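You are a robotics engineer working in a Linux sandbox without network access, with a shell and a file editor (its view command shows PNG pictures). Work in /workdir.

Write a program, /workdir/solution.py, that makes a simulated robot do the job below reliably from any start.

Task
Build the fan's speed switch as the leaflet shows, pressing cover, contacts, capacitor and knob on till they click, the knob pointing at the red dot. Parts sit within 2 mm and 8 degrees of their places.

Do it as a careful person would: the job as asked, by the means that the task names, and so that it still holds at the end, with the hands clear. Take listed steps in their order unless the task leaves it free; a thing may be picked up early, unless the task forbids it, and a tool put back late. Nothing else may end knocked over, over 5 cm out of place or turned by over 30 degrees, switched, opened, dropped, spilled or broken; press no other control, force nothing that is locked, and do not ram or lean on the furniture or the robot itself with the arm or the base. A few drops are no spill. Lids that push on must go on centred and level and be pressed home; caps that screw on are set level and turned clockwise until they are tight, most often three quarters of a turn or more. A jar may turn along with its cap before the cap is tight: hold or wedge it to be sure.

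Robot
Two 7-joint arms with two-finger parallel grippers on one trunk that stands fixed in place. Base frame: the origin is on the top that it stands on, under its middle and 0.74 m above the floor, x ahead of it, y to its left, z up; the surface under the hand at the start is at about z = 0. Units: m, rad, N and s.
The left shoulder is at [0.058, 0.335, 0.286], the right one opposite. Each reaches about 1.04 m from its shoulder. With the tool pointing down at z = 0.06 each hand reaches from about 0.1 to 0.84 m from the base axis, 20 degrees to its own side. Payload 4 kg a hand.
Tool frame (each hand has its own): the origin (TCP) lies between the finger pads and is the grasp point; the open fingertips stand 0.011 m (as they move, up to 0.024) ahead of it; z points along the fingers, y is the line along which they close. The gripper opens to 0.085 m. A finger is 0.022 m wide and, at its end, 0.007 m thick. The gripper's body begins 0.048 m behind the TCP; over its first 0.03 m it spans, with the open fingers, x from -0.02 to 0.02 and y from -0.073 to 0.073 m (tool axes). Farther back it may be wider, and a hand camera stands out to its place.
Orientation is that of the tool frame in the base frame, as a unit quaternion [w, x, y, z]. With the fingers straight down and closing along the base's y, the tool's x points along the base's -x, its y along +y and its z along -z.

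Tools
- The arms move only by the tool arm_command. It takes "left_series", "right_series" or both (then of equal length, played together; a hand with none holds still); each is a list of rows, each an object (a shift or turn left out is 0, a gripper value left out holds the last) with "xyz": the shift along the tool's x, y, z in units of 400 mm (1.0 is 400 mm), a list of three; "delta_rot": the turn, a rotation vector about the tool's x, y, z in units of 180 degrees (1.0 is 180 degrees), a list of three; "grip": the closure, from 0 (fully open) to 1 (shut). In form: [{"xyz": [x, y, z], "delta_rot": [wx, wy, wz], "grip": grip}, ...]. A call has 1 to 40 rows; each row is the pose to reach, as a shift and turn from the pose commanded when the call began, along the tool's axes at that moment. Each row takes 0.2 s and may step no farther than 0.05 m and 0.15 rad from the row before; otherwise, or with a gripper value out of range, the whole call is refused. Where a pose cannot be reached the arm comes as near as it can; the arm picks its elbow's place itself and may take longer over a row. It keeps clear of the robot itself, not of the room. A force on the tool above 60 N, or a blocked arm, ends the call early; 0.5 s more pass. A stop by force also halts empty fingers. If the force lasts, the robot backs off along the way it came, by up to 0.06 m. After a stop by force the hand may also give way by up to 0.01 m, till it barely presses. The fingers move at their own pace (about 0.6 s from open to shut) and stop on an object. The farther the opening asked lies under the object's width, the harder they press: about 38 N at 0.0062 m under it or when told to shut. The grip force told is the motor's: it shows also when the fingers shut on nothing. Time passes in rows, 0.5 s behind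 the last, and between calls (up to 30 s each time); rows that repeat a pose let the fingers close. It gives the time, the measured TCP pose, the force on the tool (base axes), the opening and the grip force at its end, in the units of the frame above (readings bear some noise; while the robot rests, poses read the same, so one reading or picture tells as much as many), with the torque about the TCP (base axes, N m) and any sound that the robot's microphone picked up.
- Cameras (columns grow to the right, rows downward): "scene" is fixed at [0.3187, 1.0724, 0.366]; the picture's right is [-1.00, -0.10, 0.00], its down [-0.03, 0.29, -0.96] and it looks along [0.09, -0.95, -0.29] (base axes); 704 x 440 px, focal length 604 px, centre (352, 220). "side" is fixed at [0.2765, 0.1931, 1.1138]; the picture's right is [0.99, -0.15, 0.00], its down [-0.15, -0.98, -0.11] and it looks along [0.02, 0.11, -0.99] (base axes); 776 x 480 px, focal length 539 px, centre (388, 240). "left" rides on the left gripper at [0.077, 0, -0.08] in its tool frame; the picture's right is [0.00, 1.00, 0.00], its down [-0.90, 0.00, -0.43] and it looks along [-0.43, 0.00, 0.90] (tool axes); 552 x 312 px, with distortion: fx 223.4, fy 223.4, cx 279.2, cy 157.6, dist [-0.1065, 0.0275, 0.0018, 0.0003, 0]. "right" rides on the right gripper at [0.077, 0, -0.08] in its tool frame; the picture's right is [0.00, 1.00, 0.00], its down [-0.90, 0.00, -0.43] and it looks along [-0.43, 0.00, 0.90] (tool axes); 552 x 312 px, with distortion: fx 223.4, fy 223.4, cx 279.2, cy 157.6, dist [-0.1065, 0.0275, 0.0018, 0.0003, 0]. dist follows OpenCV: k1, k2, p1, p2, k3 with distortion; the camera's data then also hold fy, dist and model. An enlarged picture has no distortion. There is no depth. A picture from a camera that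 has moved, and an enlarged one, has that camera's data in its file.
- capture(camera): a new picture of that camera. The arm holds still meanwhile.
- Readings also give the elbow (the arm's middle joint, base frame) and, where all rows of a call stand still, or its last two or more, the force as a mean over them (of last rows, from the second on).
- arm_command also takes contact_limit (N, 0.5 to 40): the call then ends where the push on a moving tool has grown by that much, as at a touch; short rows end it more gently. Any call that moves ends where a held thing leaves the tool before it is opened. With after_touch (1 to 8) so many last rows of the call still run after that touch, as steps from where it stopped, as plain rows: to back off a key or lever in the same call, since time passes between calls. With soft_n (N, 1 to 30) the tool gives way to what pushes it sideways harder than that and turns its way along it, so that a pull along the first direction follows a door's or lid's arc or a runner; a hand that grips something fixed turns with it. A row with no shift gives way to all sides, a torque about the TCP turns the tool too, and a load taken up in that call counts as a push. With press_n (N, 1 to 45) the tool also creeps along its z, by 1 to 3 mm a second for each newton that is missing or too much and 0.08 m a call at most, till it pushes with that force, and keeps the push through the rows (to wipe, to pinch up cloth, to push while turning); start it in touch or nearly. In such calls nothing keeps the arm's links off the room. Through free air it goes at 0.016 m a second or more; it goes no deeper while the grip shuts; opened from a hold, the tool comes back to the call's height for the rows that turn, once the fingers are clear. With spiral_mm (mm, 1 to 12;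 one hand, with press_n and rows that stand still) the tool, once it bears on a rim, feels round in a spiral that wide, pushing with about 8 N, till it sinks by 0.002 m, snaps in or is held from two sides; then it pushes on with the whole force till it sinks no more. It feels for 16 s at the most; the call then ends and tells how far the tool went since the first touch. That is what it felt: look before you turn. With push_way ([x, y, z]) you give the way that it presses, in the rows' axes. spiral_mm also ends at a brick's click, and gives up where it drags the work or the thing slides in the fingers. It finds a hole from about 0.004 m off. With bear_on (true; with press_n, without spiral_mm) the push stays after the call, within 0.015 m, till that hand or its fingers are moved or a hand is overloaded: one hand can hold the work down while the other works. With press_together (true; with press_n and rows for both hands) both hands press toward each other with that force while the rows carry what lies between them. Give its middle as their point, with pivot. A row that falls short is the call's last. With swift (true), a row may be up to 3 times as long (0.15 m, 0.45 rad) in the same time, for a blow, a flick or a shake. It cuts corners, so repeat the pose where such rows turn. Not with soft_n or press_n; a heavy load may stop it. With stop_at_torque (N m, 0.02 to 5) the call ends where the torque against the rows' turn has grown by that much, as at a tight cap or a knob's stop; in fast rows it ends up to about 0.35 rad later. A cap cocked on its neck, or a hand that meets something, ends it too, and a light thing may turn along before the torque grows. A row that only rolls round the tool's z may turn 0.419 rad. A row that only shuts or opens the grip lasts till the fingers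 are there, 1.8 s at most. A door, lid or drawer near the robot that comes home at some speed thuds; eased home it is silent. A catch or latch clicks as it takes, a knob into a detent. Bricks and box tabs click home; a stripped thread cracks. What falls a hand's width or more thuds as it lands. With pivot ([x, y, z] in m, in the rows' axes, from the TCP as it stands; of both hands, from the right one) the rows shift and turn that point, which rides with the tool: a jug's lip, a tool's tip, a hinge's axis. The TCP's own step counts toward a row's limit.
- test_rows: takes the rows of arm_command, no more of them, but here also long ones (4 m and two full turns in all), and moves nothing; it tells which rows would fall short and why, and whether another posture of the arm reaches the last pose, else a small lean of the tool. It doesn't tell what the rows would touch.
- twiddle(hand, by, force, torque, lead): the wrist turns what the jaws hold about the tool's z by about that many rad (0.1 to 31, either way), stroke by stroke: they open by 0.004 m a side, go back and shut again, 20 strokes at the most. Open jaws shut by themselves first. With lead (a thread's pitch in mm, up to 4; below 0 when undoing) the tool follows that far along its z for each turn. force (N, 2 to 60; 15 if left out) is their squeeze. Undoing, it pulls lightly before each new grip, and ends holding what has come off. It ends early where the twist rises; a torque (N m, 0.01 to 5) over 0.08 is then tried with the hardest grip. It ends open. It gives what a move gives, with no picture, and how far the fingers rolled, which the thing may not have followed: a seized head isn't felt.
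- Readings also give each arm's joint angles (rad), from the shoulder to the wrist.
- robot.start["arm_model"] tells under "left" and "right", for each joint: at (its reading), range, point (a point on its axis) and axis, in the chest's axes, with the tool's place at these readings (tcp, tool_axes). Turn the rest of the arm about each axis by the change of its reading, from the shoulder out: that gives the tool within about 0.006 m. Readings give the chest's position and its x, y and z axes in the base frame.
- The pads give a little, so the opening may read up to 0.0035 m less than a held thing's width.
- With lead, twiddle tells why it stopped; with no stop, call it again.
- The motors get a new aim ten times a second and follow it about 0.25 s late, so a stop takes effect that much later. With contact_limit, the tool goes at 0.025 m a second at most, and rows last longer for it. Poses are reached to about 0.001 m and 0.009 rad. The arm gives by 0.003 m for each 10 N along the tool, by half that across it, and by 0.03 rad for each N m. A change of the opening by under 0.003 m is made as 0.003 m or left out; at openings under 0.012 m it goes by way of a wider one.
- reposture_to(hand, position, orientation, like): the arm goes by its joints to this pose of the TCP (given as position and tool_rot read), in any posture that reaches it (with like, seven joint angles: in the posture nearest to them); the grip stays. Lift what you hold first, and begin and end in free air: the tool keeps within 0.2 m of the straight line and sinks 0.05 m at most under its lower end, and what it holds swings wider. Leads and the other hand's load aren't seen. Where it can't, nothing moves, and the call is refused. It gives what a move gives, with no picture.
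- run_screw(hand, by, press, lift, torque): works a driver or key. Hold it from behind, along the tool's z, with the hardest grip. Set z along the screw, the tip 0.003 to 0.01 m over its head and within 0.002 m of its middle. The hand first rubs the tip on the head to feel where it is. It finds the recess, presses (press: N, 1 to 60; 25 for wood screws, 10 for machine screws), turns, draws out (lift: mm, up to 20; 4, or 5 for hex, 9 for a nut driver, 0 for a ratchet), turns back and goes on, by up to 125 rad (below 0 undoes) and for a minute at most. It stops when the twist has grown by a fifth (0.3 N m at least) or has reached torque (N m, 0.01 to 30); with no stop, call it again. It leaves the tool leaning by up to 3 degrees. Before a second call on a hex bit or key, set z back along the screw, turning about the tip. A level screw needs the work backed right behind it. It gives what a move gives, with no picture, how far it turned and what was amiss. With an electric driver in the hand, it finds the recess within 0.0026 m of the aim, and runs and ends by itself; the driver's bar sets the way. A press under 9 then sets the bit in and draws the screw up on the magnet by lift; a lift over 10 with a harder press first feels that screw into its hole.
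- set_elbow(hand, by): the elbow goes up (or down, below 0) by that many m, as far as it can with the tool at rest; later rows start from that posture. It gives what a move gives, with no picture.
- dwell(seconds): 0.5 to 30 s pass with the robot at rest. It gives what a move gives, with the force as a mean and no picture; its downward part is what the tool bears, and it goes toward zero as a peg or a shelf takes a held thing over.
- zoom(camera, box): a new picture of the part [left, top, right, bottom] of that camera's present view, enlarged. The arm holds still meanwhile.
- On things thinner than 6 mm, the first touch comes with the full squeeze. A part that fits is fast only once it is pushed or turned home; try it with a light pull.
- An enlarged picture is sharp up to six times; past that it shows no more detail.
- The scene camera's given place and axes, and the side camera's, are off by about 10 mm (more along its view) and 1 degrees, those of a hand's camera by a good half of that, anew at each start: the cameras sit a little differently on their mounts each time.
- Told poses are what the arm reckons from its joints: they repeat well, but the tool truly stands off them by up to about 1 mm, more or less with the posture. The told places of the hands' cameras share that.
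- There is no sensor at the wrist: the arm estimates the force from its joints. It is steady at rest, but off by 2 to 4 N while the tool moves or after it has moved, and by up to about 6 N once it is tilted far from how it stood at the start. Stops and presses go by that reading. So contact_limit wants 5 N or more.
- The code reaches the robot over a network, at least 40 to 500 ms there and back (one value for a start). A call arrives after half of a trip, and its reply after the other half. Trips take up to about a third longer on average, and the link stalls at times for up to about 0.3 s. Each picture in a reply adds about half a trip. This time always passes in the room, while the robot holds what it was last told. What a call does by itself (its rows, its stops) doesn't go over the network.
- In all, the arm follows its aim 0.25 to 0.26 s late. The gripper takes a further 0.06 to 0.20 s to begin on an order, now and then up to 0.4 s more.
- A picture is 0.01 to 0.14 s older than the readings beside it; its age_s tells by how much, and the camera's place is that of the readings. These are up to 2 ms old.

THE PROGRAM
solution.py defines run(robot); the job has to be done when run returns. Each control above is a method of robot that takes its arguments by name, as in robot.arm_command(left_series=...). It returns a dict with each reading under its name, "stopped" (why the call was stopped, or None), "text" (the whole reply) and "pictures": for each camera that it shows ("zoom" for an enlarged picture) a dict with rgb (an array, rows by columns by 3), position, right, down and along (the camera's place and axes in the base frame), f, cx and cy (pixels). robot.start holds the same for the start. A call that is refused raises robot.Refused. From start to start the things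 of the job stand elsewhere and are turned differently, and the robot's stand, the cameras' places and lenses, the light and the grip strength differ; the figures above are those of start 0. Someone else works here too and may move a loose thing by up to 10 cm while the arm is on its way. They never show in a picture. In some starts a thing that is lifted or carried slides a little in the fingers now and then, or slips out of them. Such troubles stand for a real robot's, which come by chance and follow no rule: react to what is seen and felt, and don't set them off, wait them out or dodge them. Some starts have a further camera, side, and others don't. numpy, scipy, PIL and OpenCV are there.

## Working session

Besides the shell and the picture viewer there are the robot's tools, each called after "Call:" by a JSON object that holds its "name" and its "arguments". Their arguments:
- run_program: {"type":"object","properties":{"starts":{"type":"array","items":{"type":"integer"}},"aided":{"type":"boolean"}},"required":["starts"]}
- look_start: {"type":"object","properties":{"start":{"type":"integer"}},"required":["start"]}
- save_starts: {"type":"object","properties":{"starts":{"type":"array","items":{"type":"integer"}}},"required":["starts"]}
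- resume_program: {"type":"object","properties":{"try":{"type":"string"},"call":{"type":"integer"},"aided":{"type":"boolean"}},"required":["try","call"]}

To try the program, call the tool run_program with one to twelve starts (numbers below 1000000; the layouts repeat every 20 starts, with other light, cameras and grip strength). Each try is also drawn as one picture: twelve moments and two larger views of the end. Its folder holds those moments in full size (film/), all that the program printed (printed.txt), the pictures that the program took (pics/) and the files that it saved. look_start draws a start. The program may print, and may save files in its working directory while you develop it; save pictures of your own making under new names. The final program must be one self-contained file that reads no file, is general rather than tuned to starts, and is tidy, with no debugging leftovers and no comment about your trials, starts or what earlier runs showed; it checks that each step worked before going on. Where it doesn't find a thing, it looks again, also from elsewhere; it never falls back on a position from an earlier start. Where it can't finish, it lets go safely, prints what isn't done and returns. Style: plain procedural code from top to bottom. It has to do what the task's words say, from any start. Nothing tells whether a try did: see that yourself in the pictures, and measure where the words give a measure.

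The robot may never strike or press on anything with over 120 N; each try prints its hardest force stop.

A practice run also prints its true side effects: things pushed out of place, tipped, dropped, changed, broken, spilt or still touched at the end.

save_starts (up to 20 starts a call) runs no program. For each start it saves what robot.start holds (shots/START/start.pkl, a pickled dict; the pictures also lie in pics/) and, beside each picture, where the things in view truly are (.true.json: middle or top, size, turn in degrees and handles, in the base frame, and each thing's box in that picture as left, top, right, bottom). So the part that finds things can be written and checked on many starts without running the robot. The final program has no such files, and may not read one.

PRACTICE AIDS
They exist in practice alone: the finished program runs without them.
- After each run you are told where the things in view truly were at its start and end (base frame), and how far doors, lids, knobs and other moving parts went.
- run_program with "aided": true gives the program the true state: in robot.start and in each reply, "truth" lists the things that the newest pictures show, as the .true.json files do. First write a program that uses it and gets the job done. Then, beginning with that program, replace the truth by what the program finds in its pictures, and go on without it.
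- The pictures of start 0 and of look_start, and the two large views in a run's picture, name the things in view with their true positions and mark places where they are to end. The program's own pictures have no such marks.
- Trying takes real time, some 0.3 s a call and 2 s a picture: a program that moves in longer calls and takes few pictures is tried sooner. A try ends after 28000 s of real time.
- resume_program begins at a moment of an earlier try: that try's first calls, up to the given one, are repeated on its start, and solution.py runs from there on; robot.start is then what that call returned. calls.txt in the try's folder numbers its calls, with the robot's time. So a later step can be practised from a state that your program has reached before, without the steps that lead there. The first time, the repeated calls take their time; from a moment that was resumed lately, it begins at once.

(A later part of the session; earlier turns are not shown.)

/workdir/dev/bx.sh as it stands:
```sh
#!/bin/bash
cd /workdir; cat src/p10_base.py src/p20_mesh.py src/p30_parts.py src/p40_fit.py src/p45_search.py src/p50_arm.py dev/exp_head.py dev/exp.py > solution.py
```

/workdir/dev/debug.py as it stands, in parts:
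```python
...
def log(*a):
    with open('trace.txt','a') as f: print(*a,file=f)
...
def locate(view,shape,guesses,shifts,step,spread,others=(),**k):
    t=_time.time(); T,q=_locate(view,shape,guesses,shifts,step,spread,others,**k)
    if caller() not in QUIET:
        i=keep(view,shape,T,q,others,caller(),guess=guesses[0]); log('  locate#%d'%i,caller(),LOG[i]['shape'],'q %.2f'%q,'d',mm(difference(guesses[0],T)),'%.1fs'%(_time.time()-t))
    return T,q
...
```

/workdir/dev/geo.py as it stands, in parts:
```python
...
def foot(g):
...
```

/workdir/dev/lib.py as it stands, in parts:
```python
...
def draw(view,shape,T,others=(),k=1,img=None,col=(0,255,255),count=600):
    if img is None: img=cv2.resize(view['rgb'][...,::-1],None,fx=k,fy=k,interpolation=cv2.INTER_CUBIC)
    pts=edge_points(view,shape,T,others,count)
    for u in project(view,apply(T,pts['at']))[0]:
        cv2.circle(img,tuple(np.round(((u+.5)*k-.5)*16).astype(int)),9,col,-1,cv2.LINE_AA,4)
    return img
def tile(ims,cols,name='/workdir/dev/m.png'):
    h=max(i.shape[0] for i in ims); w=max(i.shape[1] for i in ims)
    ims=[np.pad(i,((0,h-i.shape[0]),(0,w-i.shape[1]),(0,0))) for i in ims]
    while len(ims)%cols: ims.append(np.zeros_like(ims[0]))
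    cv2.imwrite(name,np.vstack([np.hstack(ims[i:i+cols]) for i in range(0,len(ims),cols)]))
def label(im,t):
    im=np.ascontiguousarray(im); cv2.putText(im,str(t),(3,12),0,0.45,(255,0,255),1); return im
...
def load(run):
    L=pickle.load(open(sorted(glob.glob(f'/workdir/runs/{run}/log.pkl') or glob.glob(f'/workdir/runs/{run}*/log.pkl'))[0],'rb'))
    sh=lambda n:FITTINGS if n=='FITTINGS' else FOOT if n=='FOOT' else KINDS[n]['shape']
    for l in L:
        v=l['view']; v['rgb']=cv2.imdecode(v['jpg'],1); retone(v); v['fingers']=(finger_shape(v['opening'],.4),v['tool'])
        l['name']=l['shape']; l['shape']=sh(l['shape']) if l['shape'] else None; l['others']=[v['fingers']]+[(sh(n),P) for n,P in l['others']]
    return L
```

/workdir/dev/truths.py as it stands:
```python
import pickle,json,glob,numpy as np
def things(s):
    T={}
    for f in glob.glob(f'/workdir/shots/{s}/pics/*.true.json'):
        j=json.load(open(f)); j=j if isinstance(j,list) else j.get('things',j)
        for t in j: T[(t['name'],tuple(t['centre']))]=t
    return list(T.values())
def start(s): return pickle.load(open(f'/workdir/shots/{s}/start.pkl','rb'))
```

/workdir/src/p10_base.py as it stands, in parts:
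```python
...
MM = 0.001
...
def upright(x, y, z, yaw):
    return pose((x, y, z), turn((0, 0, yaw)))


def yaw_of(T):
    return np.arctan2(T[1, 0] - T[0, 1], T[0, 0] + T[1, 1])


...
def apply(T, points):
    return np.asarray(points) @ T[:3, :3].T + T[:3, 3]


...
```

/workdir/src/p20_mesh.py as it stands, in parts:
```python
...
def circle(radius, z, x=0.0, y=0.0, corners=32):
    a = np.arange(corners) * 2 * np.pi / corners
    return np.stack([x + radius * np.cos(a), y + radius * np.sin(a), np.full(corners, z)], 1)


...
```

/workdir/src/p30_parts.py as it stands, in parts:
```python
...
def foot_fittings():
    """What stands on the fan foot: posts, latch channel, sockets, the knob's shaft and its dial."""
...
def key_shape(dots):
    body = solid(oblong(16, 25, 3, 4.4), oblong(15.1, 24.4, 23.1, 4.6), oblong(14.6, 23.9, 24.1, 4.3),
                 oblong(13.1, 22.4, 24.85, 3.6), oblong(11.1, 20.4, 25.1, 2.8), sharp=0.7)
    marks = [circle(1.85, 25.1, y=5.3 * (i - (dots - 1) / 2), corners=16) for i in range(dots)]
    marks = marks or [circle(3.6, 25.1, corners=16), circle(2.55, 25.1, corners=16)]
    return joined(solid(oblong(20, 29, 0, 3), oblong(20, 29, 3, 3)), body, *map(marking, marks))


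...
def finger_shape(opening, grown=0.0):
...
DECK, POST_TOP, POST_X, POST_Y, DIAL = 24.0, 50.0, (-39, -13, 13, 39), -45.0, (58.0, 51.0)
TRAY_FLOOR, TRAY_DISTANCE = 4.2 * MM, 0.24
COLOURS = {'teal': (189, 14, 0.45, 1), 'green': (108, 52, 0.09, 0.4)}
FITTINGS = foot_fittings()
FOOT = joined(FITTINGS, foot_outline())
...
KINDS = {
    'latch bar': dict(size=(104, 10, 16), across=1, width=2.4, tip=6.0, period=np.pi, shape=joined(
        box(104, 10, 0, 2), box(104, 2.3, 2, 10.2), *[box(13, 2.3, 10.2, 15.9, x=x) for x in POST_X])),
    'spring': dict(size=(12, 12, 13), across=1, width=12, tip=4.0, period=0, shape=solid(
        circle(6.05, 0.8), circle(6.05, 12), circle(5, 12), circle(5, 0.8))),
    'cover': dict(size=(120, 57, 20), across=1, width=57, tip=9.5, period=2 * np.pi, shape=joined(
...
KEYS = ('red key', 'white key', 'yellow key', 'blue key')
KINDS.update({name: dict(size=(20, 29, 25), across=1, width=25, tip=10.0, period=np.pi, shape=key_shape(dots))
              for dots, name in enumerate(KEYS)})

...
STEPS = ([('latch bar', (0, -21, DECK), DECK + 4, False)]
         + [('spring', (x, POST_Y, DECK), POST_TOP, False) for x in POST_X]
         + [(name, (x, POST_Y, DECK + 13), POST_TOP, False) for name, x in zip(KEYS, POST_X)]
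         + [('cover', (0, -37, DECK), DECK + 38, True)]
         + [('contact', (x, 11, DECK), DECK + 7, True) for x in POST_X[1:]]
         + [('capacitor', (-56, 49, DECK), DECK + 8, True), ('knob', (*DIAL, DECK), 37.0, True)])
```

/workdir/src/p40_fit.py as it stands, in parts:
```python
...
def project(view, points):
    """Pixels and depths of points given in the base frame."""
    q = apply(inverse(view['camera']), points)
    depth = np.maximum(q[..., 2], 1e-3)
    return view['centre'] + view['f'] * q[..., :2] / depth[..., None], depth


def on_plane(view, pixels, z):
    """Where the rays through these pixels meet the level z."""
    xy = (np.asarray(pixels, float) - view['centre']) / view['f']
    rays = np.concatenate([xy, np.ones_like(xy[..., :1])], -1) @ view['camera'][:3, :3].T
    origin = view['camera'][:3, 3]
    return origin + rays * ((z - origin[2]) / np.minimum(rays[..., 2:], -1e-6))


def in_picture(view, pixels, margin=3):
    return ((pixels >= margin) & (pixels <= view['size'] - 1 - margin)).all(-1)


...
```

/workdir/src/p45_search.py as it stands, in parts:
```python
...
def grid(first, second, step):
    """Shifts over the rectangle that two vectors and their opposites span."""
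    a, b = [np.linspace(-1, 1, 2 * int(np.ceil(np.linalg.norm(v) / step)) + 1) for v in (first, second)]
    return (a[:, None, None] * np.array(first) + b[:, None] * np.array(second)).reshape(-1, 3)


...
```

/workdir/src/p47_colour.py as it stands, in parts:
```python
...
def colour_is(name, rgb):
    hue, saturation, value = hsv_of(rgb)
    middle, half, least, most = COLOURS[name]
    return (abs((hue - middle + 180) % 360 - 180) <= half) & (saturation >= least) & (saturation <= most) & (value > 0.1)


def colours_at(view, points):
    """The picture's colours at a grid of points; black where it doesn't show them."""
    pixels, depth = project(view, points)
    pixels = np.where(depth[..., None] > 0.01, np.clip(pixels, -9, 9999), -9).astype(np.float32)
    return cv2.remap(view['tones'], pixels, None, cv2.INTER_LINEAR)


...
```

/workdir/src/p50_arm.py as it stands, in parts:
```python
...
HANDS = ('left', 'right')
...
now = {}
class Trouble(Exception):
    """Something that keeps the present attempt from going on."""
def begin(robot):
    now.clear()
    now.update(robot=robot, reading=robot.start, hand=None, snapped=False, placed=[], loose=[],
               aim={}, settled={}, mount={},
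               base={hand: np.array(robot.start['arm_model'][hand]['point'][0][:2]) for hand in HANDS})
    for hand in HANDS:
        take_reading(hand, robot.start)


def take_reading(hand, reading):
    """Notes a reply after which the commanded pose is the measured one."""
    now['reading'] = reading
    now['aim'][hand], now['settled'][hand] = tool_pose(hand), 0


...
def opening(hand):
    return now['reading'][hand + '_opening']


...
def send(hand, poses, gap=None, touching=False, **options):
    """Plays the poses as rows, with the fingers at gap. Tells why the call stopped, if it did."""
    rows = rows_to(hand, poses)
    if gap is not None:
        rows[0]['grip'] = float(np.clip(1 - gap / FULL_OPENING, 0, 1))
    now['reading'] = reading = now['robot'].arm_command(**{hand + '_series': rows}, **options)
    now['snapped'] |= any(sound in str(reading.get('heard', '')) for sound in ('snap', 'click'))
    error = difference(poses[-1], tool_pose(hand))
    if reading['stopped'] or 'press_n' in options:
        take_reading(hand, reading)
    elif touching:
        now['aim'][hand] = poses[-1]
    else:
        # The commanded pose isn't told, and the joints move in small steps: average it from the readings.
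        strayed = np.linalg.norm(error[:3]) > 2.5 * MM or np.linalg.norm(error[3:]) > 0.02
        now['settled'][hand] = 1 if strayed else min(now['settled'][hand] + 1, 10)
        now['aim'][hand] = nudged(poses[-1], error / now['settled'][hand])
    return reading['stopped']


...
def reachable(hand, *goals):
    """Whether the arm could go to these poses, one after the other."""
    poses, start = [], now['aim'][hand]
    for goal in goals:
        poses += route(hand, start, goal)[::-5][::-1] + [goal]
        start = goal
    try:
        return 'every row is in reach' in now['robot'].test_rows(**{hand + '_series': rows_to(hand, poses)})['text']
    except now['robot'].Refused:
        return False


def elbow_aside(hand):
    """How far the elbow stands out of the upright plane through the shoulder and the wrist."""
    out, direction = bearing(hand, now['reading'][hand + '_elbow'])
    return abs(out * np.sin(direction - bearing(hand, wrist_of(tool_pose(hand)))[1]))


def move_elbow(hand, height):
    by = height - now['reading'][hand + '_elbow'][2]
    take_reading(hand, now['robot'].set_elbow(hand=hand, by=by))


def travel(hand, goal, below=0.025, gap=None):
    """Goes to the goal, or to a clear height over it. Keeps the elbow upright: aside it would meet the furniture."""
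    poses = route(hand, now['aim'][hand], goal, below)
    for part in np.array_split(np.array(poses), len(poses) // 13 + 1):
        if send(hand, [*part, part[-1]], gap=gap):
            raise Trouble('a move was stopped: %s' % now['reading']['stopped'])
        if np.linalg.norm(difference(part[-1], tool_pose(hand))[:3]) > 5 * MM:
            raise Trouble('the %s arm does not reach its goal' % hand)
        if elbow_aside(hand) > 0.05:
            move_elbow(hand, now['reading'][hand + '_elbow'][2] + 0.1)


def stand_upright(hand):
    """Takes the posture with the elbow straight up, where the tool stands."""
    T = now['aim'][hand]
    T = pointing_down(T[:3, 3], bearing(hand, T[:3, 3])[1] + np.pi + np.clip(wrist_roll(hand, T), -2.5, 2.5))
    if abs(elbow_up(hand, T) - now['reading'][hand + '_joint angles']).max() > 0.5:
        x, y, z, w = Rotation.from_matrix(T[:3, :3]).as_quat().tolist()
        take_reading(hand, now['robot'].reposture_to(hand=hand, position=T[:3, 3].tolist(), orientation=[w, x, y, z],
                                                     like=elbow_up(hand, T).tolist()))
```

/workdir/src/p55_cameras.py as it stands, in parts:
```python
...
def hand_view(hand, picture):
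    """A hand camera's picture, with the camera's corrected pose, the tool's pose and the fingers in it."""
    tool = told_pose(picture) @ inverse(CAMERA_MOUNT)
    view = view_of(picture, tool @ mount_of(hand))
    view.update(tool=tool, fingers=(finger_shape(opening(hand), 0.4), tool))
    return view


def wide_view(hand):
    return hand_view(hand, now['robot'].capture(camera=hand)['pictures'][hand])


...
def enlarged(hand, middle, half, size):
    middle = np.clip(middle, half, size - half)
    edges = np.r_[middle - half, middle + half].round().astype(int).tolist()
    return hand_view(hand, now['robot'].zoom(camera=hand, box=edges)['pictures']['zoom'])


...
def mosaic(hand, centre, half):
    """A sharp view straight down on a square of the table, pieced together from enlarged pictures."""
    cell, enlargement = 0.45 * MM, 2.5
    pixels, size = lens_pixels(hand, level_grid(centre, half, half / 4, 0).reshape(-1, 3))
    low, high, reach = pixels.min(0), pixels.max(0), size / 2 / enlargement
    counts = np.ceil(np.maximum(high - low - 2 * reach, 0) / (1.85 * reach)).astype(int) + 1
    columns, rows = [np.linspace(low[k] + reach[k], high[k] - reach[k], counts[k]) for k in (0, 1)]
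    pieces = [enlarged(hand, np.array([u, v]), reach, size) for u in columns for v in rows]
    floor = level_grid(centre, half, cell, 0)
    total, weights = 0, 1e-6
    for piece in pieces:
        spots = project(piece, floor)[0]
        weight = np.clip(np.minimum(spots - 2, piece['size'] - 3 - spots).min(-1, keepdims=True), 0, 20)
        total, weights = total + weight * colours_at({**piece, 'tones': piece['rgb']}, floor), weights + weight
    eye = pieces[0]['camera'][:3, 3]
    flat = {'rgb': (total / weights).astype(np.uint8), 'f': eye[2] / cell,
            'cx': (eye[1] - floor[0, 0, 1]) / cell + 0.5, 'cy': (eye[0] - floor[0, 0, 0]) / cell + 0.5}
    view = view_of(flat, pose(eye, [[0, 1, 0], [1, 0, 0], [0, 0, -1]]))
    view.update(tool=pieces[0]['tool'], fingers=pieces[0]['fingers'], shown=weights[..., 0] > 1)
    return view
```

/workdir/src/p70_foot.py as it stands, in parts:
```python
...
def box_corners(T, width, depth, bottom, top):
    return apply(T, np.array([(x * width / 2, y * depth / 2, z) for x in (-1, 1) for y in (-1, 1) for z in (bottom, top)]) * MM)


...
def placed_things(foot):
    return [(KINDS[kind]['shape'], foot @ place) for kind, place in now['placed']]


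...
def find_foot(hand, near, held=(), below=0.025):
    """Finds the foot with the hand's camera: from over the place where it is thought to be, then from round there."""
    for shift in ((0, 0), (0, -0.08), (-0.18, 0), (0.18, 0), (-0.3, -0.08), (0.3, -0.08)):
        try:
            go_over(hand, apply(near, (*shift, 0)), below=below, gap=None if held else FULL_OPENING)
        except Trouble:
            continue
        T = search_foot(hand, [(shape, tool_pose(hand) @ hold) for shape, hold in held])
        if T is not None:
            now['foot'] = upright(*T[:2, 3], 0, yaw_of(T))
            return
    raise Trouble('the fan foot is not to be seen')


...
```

View /workdir/dev/m.png

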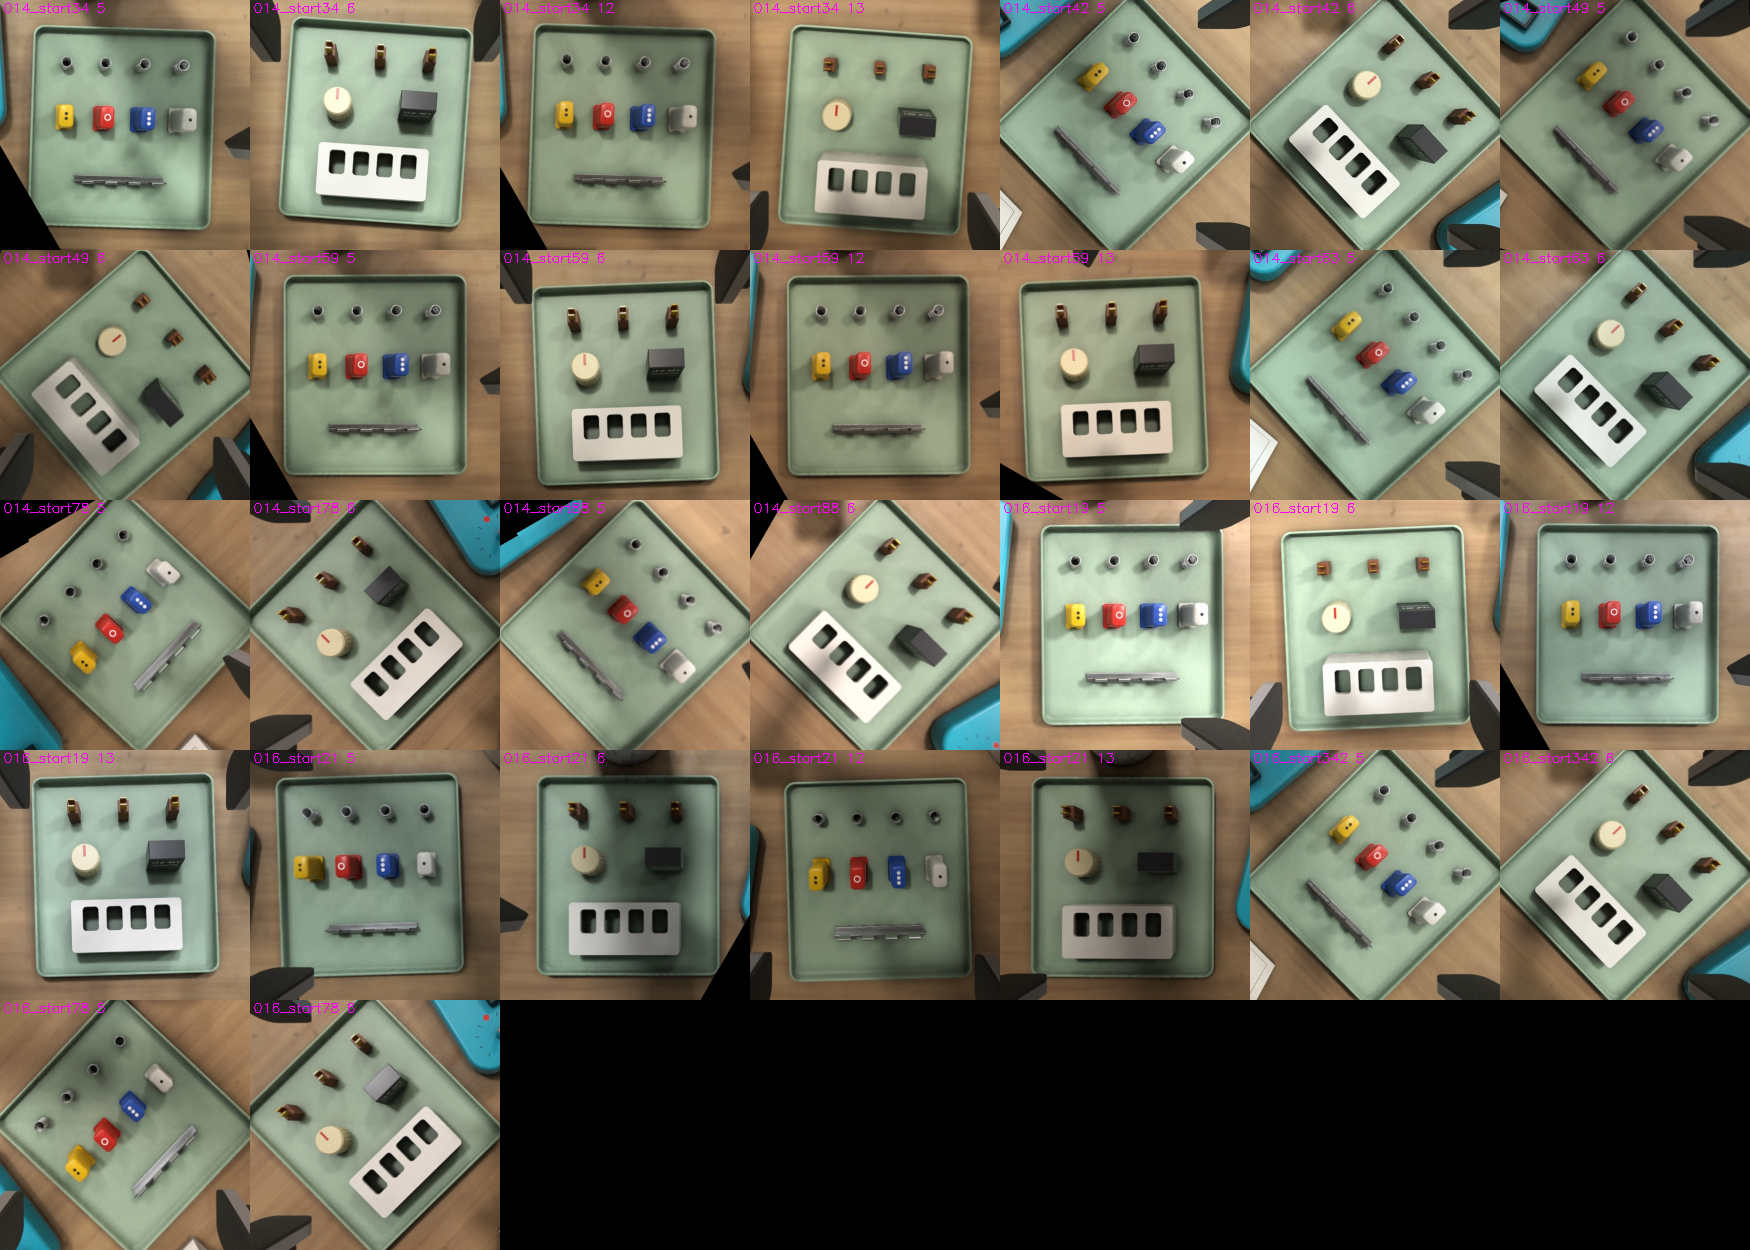

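```bash
cd /workdir; cat >> dev/lib.py <<'E'
NAMES={'blue switch key':'blue key','red switch key':'red key','white switch key':'white key','yellow switch key':'yellow key','capacitor':'capacitor','contact block':'contact','key spring':'spring','latch bar':'latch bar','switch cover':'cover','timer knob':'knob'}
def true_parts(s):
    out=[]
    for k in (s%20,s%20+100,s%20+220,s%20+340):
        for t in things(k):
            if t['name'] in NAMES and not any(np.linalg.norm(T[:2,3]-t['centre'][:2])<.01 for _,T in out): out.append((NAMES[t['name']],upright(*t['centre'][:2],TRAY_FLOOR,np.radians(t['yaw']))))
    return out
def mosaics(pat='01[46]_*'):
    import os
    for d in sorted(glob.glob('/workdir/runs/'+pat)):
        run=os.path.basename(d)
        for i,l in enumerate(load(run)):
            if l['tag']=='mosaic': yield run,i,l
E
cat > /tmp/a.py <<'E'
exec(open('/workdir/dev/lib.py').read())
import collections
def sil(view,shape,T):
    m=np.zeros(view['rgb'].shape[:2],np.uint8)
    for tri in project(view,apply(T,shape['triangles']))[0]: cv2.fillConvexPoly(m,np.round(tri).astype(np.int32),1)
    return m
cols={'tray':(0,160,0),'other':(128,128,128),'red key':(0,0,255),'yellow key':(0,200,220),'blue key':(255,0,0),'white key':(255,0,255),'cover':(200,200,0),'knob':(0,120,255),'capacitor':(0,0,0),'contact':(20,60,120),'spring':(150,0,100),'latch bar':(255,150,150)}
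D=collections.defaultdict(list); rng=np.random.default_rng(0)
for run,i,l in mosaics():
    v=l['view']; rgb=cv2.GaussianBlur(v['tones'],(0,0),1)+4
    g=colour_is('green',v['tones']); ref=np.median(rgb[g],0)
    X=np.log(rgb/ref); F=np.dstack([X[...,0]-X[...,1],X[...,2]-X[...,1],X[...,1]])
    used=np.zeros(g.shape,np.uint8); s=int(run.split('start')[1]); out=[]
    for k,T in true_parts(s):
        if not in_picture(v,project(v,T[:3,3])[0],30): continue
        T,q=locate(v,KINDS[k]['shape'],[T],grid((.003,0,0),(0,.003,0),.0007),.0007,(3e-3,3e-3,3e-4,1e-3,1e-3,.03)); out.append('%s %.2f'%(k[:3],q))
        m=sil(v,KINDS[k]['shape'],T); used|=m; m=cv2.erode(m,np.ones((5,5)))>0
        D[k].append(F[m][rng.integers(0,m.sum(),200)])
    used=cv2.dilate(used,np.ones((7,7)))>0
    tray=cv2.morphologyEx((g|used).astype(np.uint8),cv2.MORPH_CLOSE,np.ones((25,25)))>0
    for k,m in(('tray',(cv2.erode(tray.astype(np.uint8),np.ones((9,9)))>0)&~used),('other',~tray&v['shown'])): D[k].append(F[m][rng.integers(0,m.sum(),600)])
    print(run,i,np.round(ref),*out)
im=np.full((700,1500,3),255,np.uint8)
for k in cols:
    P=np.concatenate(D[k]); print(k,np.round(np.percentile(P,[5,25,50,75,95],axis=0).T,2).tolist())
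    for p in P[::2]:
        cv2.circle(im,(int(250+p[0]*250),int(300-p[1]*200)),1,cols[k],-1); 
        if abs(p[0]-.25)<.4 and abs(p[1])<.4: cv2.circle(im,(int(1000+p[0]*800),int(350-p[1]*800)),1,cols[k],-1)
cv2.imwrite('/workdir/dev/m.png',im)
E
python /tmp/a.py
```

```text
014_start34 5 [141. 164. 137.] red 0.83 spr 0.81 whi 0.77 spr 0.80 yel 0.79 spr 0.79 blu 0.85 lat 0.64 spr 0.73
014_start34 6 [171. 191. 167.] con 0.78 con 0.82 con 0.79 cov 0.95 cap 0.69 kno 0.68
014_start34 12 [133. 146. 120.] red 0.80 spr 0.67 whi 0.69 spr 0.68 yel 0.76 spr 0.71 blu 0.79 lat 0.72 spr 0.61
014_start34 13 [148. 162. 132.] con 0.78 con 0.73 con 0.75 cov 0.79 cap 0.72 kno 0.58
014_start42 5 [146. 167. 143.] spr 0.71 red 0.86 spr 0.74 whi 0.84 spr 0.77 yel 0.77 spr 0.81 blu 0.84 lat 0.79
014_start42 6 [157. 178. 155.] con 0.80 con 0.83 con 0.84 cov 0.92 cap 0.85 kno 0.79
014_start49 5 [122. 137. 115.] spr 0.55 red 0.72 spr 0.57 whi 0.63 spr 0.58 yel 0.67 spr 0.63 blu 0.73 lat 0.59
014_start49 6 [126. 142. 118.] con 0.71 con 0.72 con 0.74 cov 0.72 cap 0.62 kno 0.56
014_start59 5 [131. 146. 120.] spr 0.65 red 0.83 spr 0.71 whi 0.75 spr 0.76 yel 0.79 spr 0.75 blu 0.85 lat 0.68
014_start59 6 [149. 161. 137.] con 0.78 con 0.84 con 0.82 cov 0.85 cap 0.69 kno 0.67
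014_start59 12 [131. 139. 111.] spr 0.56 red 0.78 spr 0.64 whi 0.66 spr 0.65 yel 0.74 spr 0.68 blu 0.76 lat 0.69
014_start59 13 [152. 159. 130.] con 0.73 con 0.77 con 0.79 cov 0.93 cap 0.68 kno 0.63
014_start63 5 [147. 171. 149.] spr 0.59 red 0.81 spr 0.62 whi 0.76 spr 0.68 yel 0.71 spr 0.75 blu 0.78 lat 0.69
014_start63 6 [148. 172. 152.] con 0.75 con 0.76 con 0.80 cov 0.92 cap 0.69 kno 0.74
014_start78 5 [140. 153. 129.] spr 0.76 red 0.79 spr 0.73 whi 0.66 spr 0.73 yel 0.68 spr 0.65 blu 0.81 lat 0.61
014_start78 6 [130. 142. 121.] con 0.75 con 0.72 con 0.70 cov 0.83 cap 0.59 kno 0.62
014_start88 5 [146. 161. 136.] spr 0.50 red 0.74 spr 0.54 whi 0.62 spr 0.62 yel 0.72 spr 0.67 blu 0.73 lat 0.49
014_start88 6 [177. 191. 166.] con 0.62 con 0.62 con 0.71 cov 0.85 cap 0.60 kno 0.68
016_start19 5 [193. 213. 187.] spr 0.70 red 0.80 spr 0.75 whi 0.78 spr 0.77 yel 0.74 spr 0.77 blu 0.85 lat 0.60
016_start19 6 [178. 200. 174.] con 0.79 con 0.80 con 0.78 cov 0.84 cap 0.75 kno 0.59
016_start19 12 [146. 166. 150.] spr 0.74 red 0.84 spr 0.73 whi 0.76 spr 0.73 yel 0.80 spr 0.74 blu 0.84 lat 0.73
016_start19 13 [155. 175. 161.] con 0.82 con 0.86 con 0.86 cov 0.88 cap 0.79 kno 0.69
016_start21 5 [121. 140. 123.] spr 0.82 red 0.75 spr 0.75 whi 0.74 spr 0.71 yel 0.69 spr 0.62 blu 0.80 lat 0.60
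016_start21 6 [83. 96. 83.] con 0.61 con 0.67 con 0.69 cov 0.91 cap 0.69 kno 0.58
016_start21 12 [100. 111.  92.] spr 0.73 red 0.79 spr 0.76 whi 0.66 spr 0.80 yel 0.76 spr 0.76 blu 0.81 lat 0.61
016_start21 13 [82. 91. 75.] con 0.71 con 0.69 con 0.74 cov 0.86 cap 0.77 kno 0.65
016_start342 5 [153. 171. 147.] spr 0.59 red 0.80 spr 0.62 whi 0.73 spr 0.65 yel 0.71 spr 0.72 blu 0.78 lat 0.70
016_start342 6 [157. 175. 151.] con 0.72 con 0.74 con 0.78 cov 0.89 cap 0.70 kno 0.75
016_start78 5 [132. 144. 120.] spr 0.88 red 0.75 spr 0.71 whi 0.75 spr 0.68 yel 0.65 spr 0.64 blu 0.82 lat 0.56
016_start78 6 [149. 162. 142.] con 0.74 con 0.74 con 0.71 cov 0.84 cap 0.67 kno 0.63
tray [[-0.05, -0.01, -0.0, 0.01, 0.02], [-0.07, -0.01, 0.0, 0.01, 0.02], [-0.97, -0.16, 0.01, 0.09, 0.2]]
other [[-0.32, 0.28, 0.31, 0.34, 0.36], [-0.18, -0.15, -0.12, -0.08, 0.17], [-1.15, -0.49, -0.28, -0.14, 0.07]]
red key [[0.46, 0.9, 1.1, 1.3, 1.49], [-0.12, -0.06, -0.01, 0.07, 0.12], [-1.65, -1.26, -1.07, -0.73, -0.05]]
yellow key [[0.26, 0.31, 0.33, 0.35, 0.38], [-1.58, -1.29, -1.06, -0.82, -0.57], [-0.78, -0.35, -0.06, 0.11, 0.26]]
blue key [[-0.43, -0.31, -0.23, -0.14, 0.07], [0.33, 0.59, 0.7, 0.79, 0.87], [-1.38, -1.04, -0.76, -0.53, 0.06]]
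white key [[0.06, 0.1, 0.13, 0.14, 0.16], [0.04, 0.08, 0.1, 0.11, 0.12], [-0.73, -0.37, 0.01, 0.21, 0.36]]
cover [[0.0, 0.1, 0.13, 0.14, 0.16], [-0.08, 0.07, 0.09, 0.1, 0.12], [-1.81, -0.23, 0.22, 0.3, 0.43]]
knob [[0.1, 0.13, 0.16, 0.18, 0.25], [-0.17, -0.07, -0.05, -0.02, 0.01], [-0.66, 0.1, 0.27, 0.3, 0.43]]
capacitor [[-0.05, 0.03, 0.1, 0.12, 0.16], [-0.06, 0.01, 0.13, 0.15, 0.19], [-1.5, -1.19, -0.94, -0.72, -0.34]]
contact [[0.21, 0.34, 0.41, 0.5, 0.66], [-1.06, -0.35, -0.22, -0.13, -0.03], [-1.78, -1.46, -1.07, -0.72, -0.33]]
spring [[0.01, 0.07, 0.09, 0.11, 0.13], [-0.03, 0.06, 0.1, 0.12, 0.15], [-2.03, -0.96, -0.54, -0.3, -0.03]]
latch bar [[0.07, 0.1, 0.12, 0.14, 0.16], [0.05, 0.09, 0.12, 0.13, 0.17], [-0.99, -0.61, -0.41, -0.2, 0.1]]
```

View /workdir/dev/m.png

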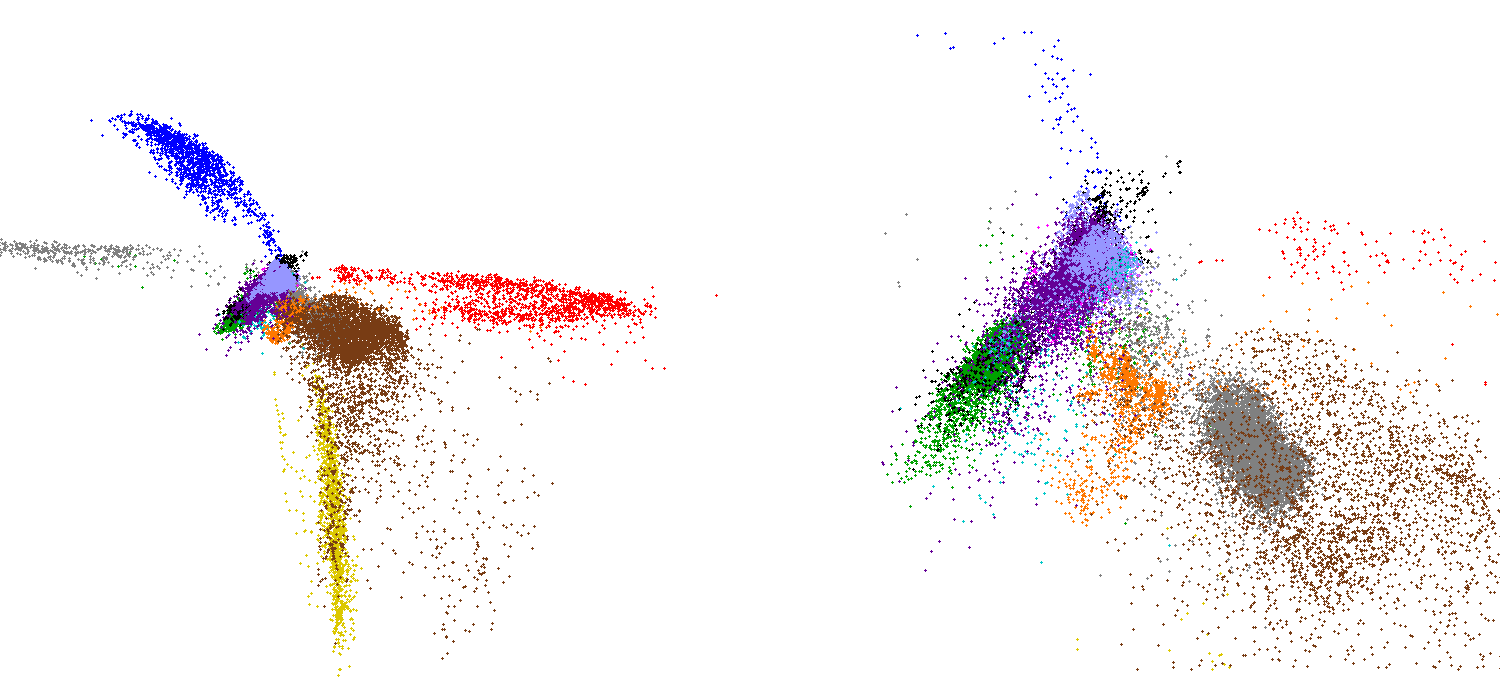

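```bash
cd /workdir; python - <<'E'
p='src/p47_colour.py'; s=open(p).read()
s=s.replace('''def colours_at(''','''def tray_tone(view):
    """The trays' colour in this picture, as logarithms; None if it shows too little of them."""
    green = colour_is('green', view['tones'])
    return np.log(np.median(view['tones'][green], 0) + 4) if green.mean() > 0.04 else None


def tint_masks(view):
    """For each tint, the pixels that lie nearest to it. Taken against the trays' colour, tints bear no cast."""
    if 'tints' not in view:
        logs = np.log(cv2.GaussianBlur(view['tones'], (0, 0), 1) + 4) - view['tray tone']
        red, blue = logs[..., 0] - logs[..., 1], logs[..., 2] - logs[..., 1]
        nearest = np.argmin([np.hypot(red - a, blue - b) for a, b in TINTS.values()], 0)
        view['tints'] = {name: nearest == i for i, name in enumerate(TINTS)}
    return view['tints']


def silhouette(view, things):
    mask = np.zeros(view['rgb'].shape[:2], np.uint8)
    for shape, T in things:
        pixels, depths = project(view, apply(T, shape['triangles']))
        for corners in np.clip(pixels[depths.min(1) > 0.01], -9999, 9999).round().astype(np.int32):
            cv2.fillConvexPoly(mask, corners, 1)
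    return mask > 0


def distance_to(mask):
    return cv2.distanceTransform((~mask).astype(np.uint8), cv2.DIST_L2, 3)


def colours_at(''',1)
open(p,'w').write(s)
p='src/p30_parts.py'; s=open(p).read()
s=s.replace('''FITTINGS = foot_fittings()''','''TINTS = {'green': (0, 0), 'grey': (0.11, 0.1), 'cream': (0.16, -0.05), 'wood': (0.31, -0.12), 'brown': (0.45, -0.2),
         'red': (0.9, 0), 'yellow': (0.32, -0.8), 'blue': (-0.15, 0.55), 'teal': (-0.7, 0.2)}
FITTINGS = foot_fittings()''')
for k,t in (("'latch bar'",'grey'),("'spring'",'grey'),("'cover'",'grey'),("'contact'",'brown'),("'capacitor'",'grey'),("'knob'",'cream')):
    s=s.replace("    %s: dict("%k,"    %s: dict(tint='%s', "%(k,t))
s=s.replace("KINDS.update({name: dict(size=(20, 29, 25), across=1, width=25, tip=10.0, period=np.pi, shape=key_shape(dots))\n              for dots, name in enumerate(KEYS)})",
"KINDS.update({name: dict(tint=tint, size=(20, 29, 25), across=1, width=25, tip=10.0, period=np.pi, shape=key_shape(dots))\n              for dots, (name, tint) in enumerate(zip(KEYS, ('red', 'grey', 'yellow', 'blue')))})")
open(p,'w').write(s)
p='src/p55_cameras.py'; s=open(p).read()
s=s.replace("    view.update(tool=tool, fingers=(finger_shape(opening(hand), 0.4), tool))\n","    view.update({'tool': tool, 'fingers': (finger_shape(opening(hand), 0.4), tool), 'tray tone': now['tone'][hand]})\n")
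s=s.replace('''    return hand_view(hand, now['robot'].capture(camera=hand)['pictures'][hand])
''','''    view = hand_view(hand, ask('capture', camera=hand)['pictures'][hand])
    if tray_tone(view) is not None:
        now['tone'][hand] = view['tray tone'] = tray_tone(view)
    return view
''').replace("now['robot'].zoom(camera","ask('zoom', camera")
s=s.replace("    view.update(tool=pieces[0]['tool'], fingers=pieces[0]['fingers'], shown=weights[..., 0] > 1)\n","    view.update({key: pieces[0][key] for key in ('tool', 'fingers', 'tray tone')}, shown=weights[..., 0] > 1)\n")
open(p,'w').write(s)
p='src/p50_arm.py'; s=open(p).read()
s=s.replace("aim={}, settled={}, mount={},","aim={}, settled={}, mount={}, tone={hand: np.log((150, 170, 145)) for hand in HANDS},")
s=s.replace('''def take_reading(''','''def ask(control, **arguments):
    """Calls one of the robot's controls, and listens for a part that snaps in."""
    try:
        reply = getattr(now['robot'], control)(**arguments)
    except now['robot'].Refused as refusal:
        raise Trouble('%s was refused: %s' % (control, refusal))
    now['snapped'] |= any(line.startswith('heard') and ('snap' in line or 'click' in line)
                          for line in reply['text'].split('\\n'))
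    return reply


def take_reading(''',1)
s=s.replace("now['robot'].arm_command(**","ask('arm_command', **").replace("    now['snapped'] |= any(sound in str(reading.get('heard', '')) for sound in ('snap', 'click'))\n","")
s=s.replace("now['robot'].test_rows(**","ask('test_rows', **").replace("    except now['robot'].Refused:\n        return False","    except Trouble:\n        return False")
s=s.replace("now['robot'].set_elbow(hand","ask('set_elbow', hand").replace("""now['robot'].reposture_to(hand=hand, position=T[:3, 3].tolist(), orientation=[w, x, y, z],
                                                     like""","""ask('reposture_to', hand=hand, position=T[:3, 3].tolist(), orientation=[w, x, y, z],
                               like""").replace("elbow_aside(hand) > 0.05","elbow_aside(hand) > 0.07")
open(p,'w').write(s)
open('src/p75_find.py','w').write('''

# ---------------------------------------------------------------- finding the loose parts

def corners_of(kind, T):
    width, depth, height = KINDS[kind]['size']
    return box_corners(T, width, depth, 0, height)


def thing(part):
    return KINDS[part['kind']]['shape'], part['pose']


def wanted(kind):
    """How many parts of this kind have yet to go on the foot."""
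    return sum(step[0] == kind for step in STEPS) - sum(placed == kind for placed, _ in now['placed'])


def tint_agreement(view, kind, T, others=()):
    """How well the kind's tint fills a part's outline and ends there (0 to 1)."""
    tint = tint_masks(view)[KINDS[kind]['tint']]
    free = ~silhouette(view, [view['fingers'], *others]) & view.get('shown', True)
    away = distance_to(silhouette(view, [(KINDS[kind]['shape'], T)])) * project(view, T[:3, 3])[1] / view['f']
    inside, outside = (away == 0) & free, (away > 2 * MM) & (away < 5 * MM) & free
    if not inside.any() or not outside.any():
        return 0.0
    return min(1.0, tint[inside].mean() / 0.55) * (1 - tint[outside].mean())


def ground_level(view, patch):
    """The height of what a patch of the picture lies on, by the tint round it."""
    away = distance_to(patch) * view['camera'][2, 3] / view['f']
    ring = (away > 1 * MM) & (away < 8 * MM)
    levels = {'green': TRAY_FLOOR, 'wood': 0.0, 'teal': DECK * MM}
    return levels[max(levels, key=lambda tint: tint_masks(view)[tint][ring].sum())]


def patches(view, tint, blind):
    """The patches of one tint in a mosaic that are wider than mere fringes."""
    mask = cv2.morphologyEx((tint_masks(view)[tint] & ~blind).astype(np.uint8), cv2.MORPH_CLOSE, np.ones((3, 3)))
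    mask = cv2.morphologyEx(mask, cv2.MORPH_OPEN, cv2.getStructuringElement(cv2.MORPH_ELLIPSE, (7, 7)))
    count, labels, stats, _ = cv2.connectedComponentsWithStats(mask)
    return [labels == i for i in range(1, count) if stats[i, cv2.CC_STAT_AREA] > 100]


def fit_patch(view, kind, patch):
    """The best pose of a part of this kind on a patch, and its quality; None if their sizes don't agree."""
    shape, size, period = [KINDS[kind][key] for key in ('shape', 'size', 'period')]
    level = ground_level(view, patch)
    spots = on_plane(view, np.argwhere(patch)[:, ::-1], level + size[2] / 2 * MM)[:, :2]
    middle = (spots.min(0) + spots.max(0)) / 2
    share = patch.sum() / max(1, silhouette(view, [(shape, upright(*middle, level, 0))]).sum())
    if not 0.2 < share < 4:
        return None
    span = np.maximum(np.ptp(spots, axis=0) - min(size[:2]) * MM, 0) / 2 + 6 * MM
    if max(size) > 100:
        span = np.minimum(span, 20 * MM)
    yaws = np.linspace(0, period, int(period * min(max(size[:2]), 80) / 3) + 1, endpoint=False)
    return locate(view, shape, [upright(*middle, level, yaw) for yaw in yaws],
                  grid((span[0], 0, 0), (0, span[1], 0), 1.2 * MM), 1.2 * MM, ON_GROUND, [view['fingers']])


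def parts_in(view):
    """The loose parts that a mosaic shows, the surest first."""
    built = [(FITTINGS, now['foot']), *placed_things(now['foot'])]
    blind = (distance_to(silhouette(view, [view['fingers'], *built])) < 5) | ~view['shown']
    blobs = {tint: patches(view, tint, blind) for tint in {spec['tint'] for spec in KINDS.values()}}
    candidates, parts = [], []
    for kind in filter(wanted, KINDS):
        for patch in blobs[KINDS[kind]['tint']]:
            T, quality = fit_patch(view, kind, patch) or (None, 0)
            if quality > 0.35 and blind[silhouette(view, [(KINDS[kind]['shape'], T)])].mean() < 0.15:
                candidates.append({'kind': kind, 'pose': T, 'score': quality * tint_agreement(view, kind, T, built)})
    for part in sorted(candidates, key=lambda part: -part['score']):
        outline, taken = silhouette(view, [thing(part)]), silhouette(view, map(thing, parts))
        if (part['score'] > 0.33 and (outline & taken).sum() < 0.4 * outline.sum()
                and sum(known['kind'] == part['kind'] for known in parts) < wanted(part['kind'])):
            parts.append(part)
    return parts
''')
p='src/p30_parts.py'; s=open(p).read()
s=s.replace("TRAY_FLOOR, TRAY_DISTANCE = 4.2 * MM, 0.24\n","TRAY_FLOOR, TRAY_DISTANCE = 4.2 * MM, 0.24\nON_GROUND = (3 * MM, 3 * MM, 0.3 * MM, 0.001, 0.001, 0.05)\n"); open(p,'w').write(s)
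E
cat > /tmp/a.py <<'E'
exec(open('/workdir/dev/lib.py').read())
_ta=tint_agreement
for run,i,l in mosaics():
    v=l['view']; v['tray tone']=tray_tone(v); now.update(foot=l['foot'],placed=[]); t=time.time()
    C=[]
    def tint_agreement(view,kind,T,o=()):
        a=_ta(view,kind,T,o); C.append((kind,T,a)); return a
    P=parts_in(v); s=int(run.split('start')[1]); tr=[(k,T) for k,T in true_parts(s) if in_picture(v,project(v,T[:3,3])[0],30)]
    out=[]
    for p in P:
        m=[(k,T) for k,T in tr if k==p['kind'] and np.linalg.norm(T[:3,3]-p['pose'][:3,3])<.004]
        per=KINDS[p['kind']]['period']
        ok=m and (not per or abs((yaw_of(m[0][1])-yaw_of(p['pose'])+per/2)%per-per/2)<.12)
        out.append(('' if ok else 'WRONG-')+'%s %.2f'%(p['kind'][:3],p['score']))
    print(run[4:],i,len(P),'/',len(tr),'' if len(P)==len(tr) else 'MISS','%.0fs'%(time.time()-t),*out[-4:],*[o for o in out if 'WR' in o],'| false',[(k[:3],round(a,2)) for k,T,a in C if a>.4 and not any(k==k2 and np.linalg.norm(T[:3,3]-T2[:3,3])<.004 for k2,T2 in tr)])
E
python /tmp/a.py 2>&1 | sed 's/np.float64//g'
```

```text
start34 5 9 / 9  2s yel 0.79 whi 0.78 spr 0.75 lat 0.65 | false []
start34 6 5 / 6 MISS 1s cap 0.69 kno 0.68 con 0.47 con 0.39 | false [('whi', (0.52)), ('whi', (0.84))]
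start34 12 9 / 9  2s whi 0.69 spr 0.67 spr 0.67 spr 0.61 | false [('whi', (0.62))]
start34 13 6 / 6  1s con 0.73 cap 0.72 con 0.70 kno 0.57 | false [('whi', (0.79))]
start42 5 10 / 9 MISS 3s yel 0.77 spr 0.73 spr 0.70 WRONG-cap 0.43 WRONG-cap 0.43 | false [('cap', (0.43)), ('cap', (0.86)), ('whi', (0.75)), ('whi', (0.56))]
start42 6 6 / 6  1s kno 0.79 con 0.66 con 0.55 con 0.39 | false [('whi', (0.87))]
start49 5 9 / 9  2s spr 0.57 spr 0.56 spr 0.54 spr 0.49 | false [('spr', (0.99))]
start49 6 6 / 6  1s con 0.70 con 0.69 cap 0.62 kno 0.56 | false []
start59 5 9 / 9  2s whi 0.74 spr 0.70 lat 0.67 spr 0.66 | false []
start59 6 6 / 6  1s kno 0.67 con 0.47 con 0.39 con 0.35 | false [('whi', (0.83))]
start59 12 9 / 9  2s spr 0.64 lat 0.56 spr 0.54 spr 0.49 | false []
start59 13 5 / 6 MISS 1s cap 0.68 kno 0.63 con 0.42 con 0.39 | false [('whi', (0.83))]
start63 5 10 / 9 MISS 3s spr 0.68 spr 0.63 spr 0.58 WRONG-cap 0.35 WRONG-cap 0.35 | false [('cap', (0.78))]
start63 6 5 / 6 MISS 1s kno 0.73 cap 0.65 con 0.51 con 0.48 | false [('whi', (0.75))]
start78 5 9 / 9  2s yel 0.68 spr 0.66 whi 0.66 lat 0.60 | false []
start78 6 6 / 6  1s kno 0.62 cap 0.59 con 0.51 con 0.45 | false []
start88 5 8 / 9 MISS 2s whi 0.62 spr 0.62 spr 0.53 spr 0.50 | false []
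start88 6 5 / 6 MISS 1s kno 0.66 cap 0.60 con 0.45 con 0.40 | false []
start19 5 9 / 9  2s yel 0.74 spr 0.70 spr 0.61 lat 0.60 | false [('cap', (0.95)), ('blu', (0.67))]
start19 6 6 / 6  1s con 0.79 con 0.77 cap 0.75 kno 0.59 | false [('whi', (0.79))]
start19 12 9 / 9  2s spr 0.73 spr 0.73 lat 0.71 spr 0.59 | false []
start19 13 5 / 6 MISS 1s cap 0.79 kno 0.69 con 0.51 con 0.41 | false [('whi', (0.71))]
start21 5 9 / 9  2s spr 0.70 yel 0.69 spr 0.62 lat 0.53 | false []
start21 6 6 / 6  2s con 0.63 kno 0.56 con 0.53 con 0.43 | false [('cap', (0.62)), ('whi', (0.8))]
start21 12 7 / 9 MISS 2s spr 0.75 spr 0.73 whi 0.66 lat 0.61 | false []
start21 13 6 / 6  2s con 0.73 con 0.67 kno 0.63 con 0.51 | false [('spr', (0.7)), ('whi', (0.71))]
start342 5 10 / 9 MISS 3s spr 0.65 spr 0.63 spr 0.59 WRONG-cap 0.38 WRONG-cap 0.38 | false [('cap', (0.83)), ('whi', (0.49))]
start342 6 6 / 6  1s cap 0.68 con 0.54 con 0.46 con 0.37 | false [('whi', (0.78))]
start78 5 9 / 9  2s yel 0.64 spr 0.64 lat 0.56 WRONG-spr 0.35 WRONG-spr 0.35 | false [('spr', (0.65)), ('cap', (1.0))]
start78 6 5 / 6 MISS 1s con 0.70 cap 0.67 kno 0.63 con 0.46 | false []
```

```bash
cd /workdir; cat > /tmp/b.py <<'E'
exec(open('/workdir/dev/lib.py').read())
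C={'green':(0,120,0),'grey':(200,200,200),'cream':(170,230,255),'wood':(60,130,190),'brown':(20,40,110),'red':(0,0,255),'yellow':(0,255,255),'blue':(255,0,0),'teal':(200,200,0)}
A=[];B=[]
for a in sys.argv[1:]:
    run,i=a.split(':'); l=load(run)[int(i)]; v=l['view']; v['tray tone']=tray_tone(v); now.update(foot=l['foot'],placed=l['placed'])
    im=np.zeros_like(v['rgb'])
    for k,m in tint_masks(v).items(): im[m]=C[k.split()[-1]]
    img=v['rgb'][...,::-1].copy()
    for p in parts_in(v): draw(v,*thing(p),img=img,count=100)
    A.append(label(cv2.resize(img,(440,440),interpolation=cv2.INTER_AREA),a)); B.append(cv2.resize(im,(440,440),interpolation=cv2.INTER_AREA))
tile(A+B,len(A))
E
python /tmp/b.py 014_start34:6 014_start88:5 016_start21:12 016_start78:5
```

```text
(no output)
```

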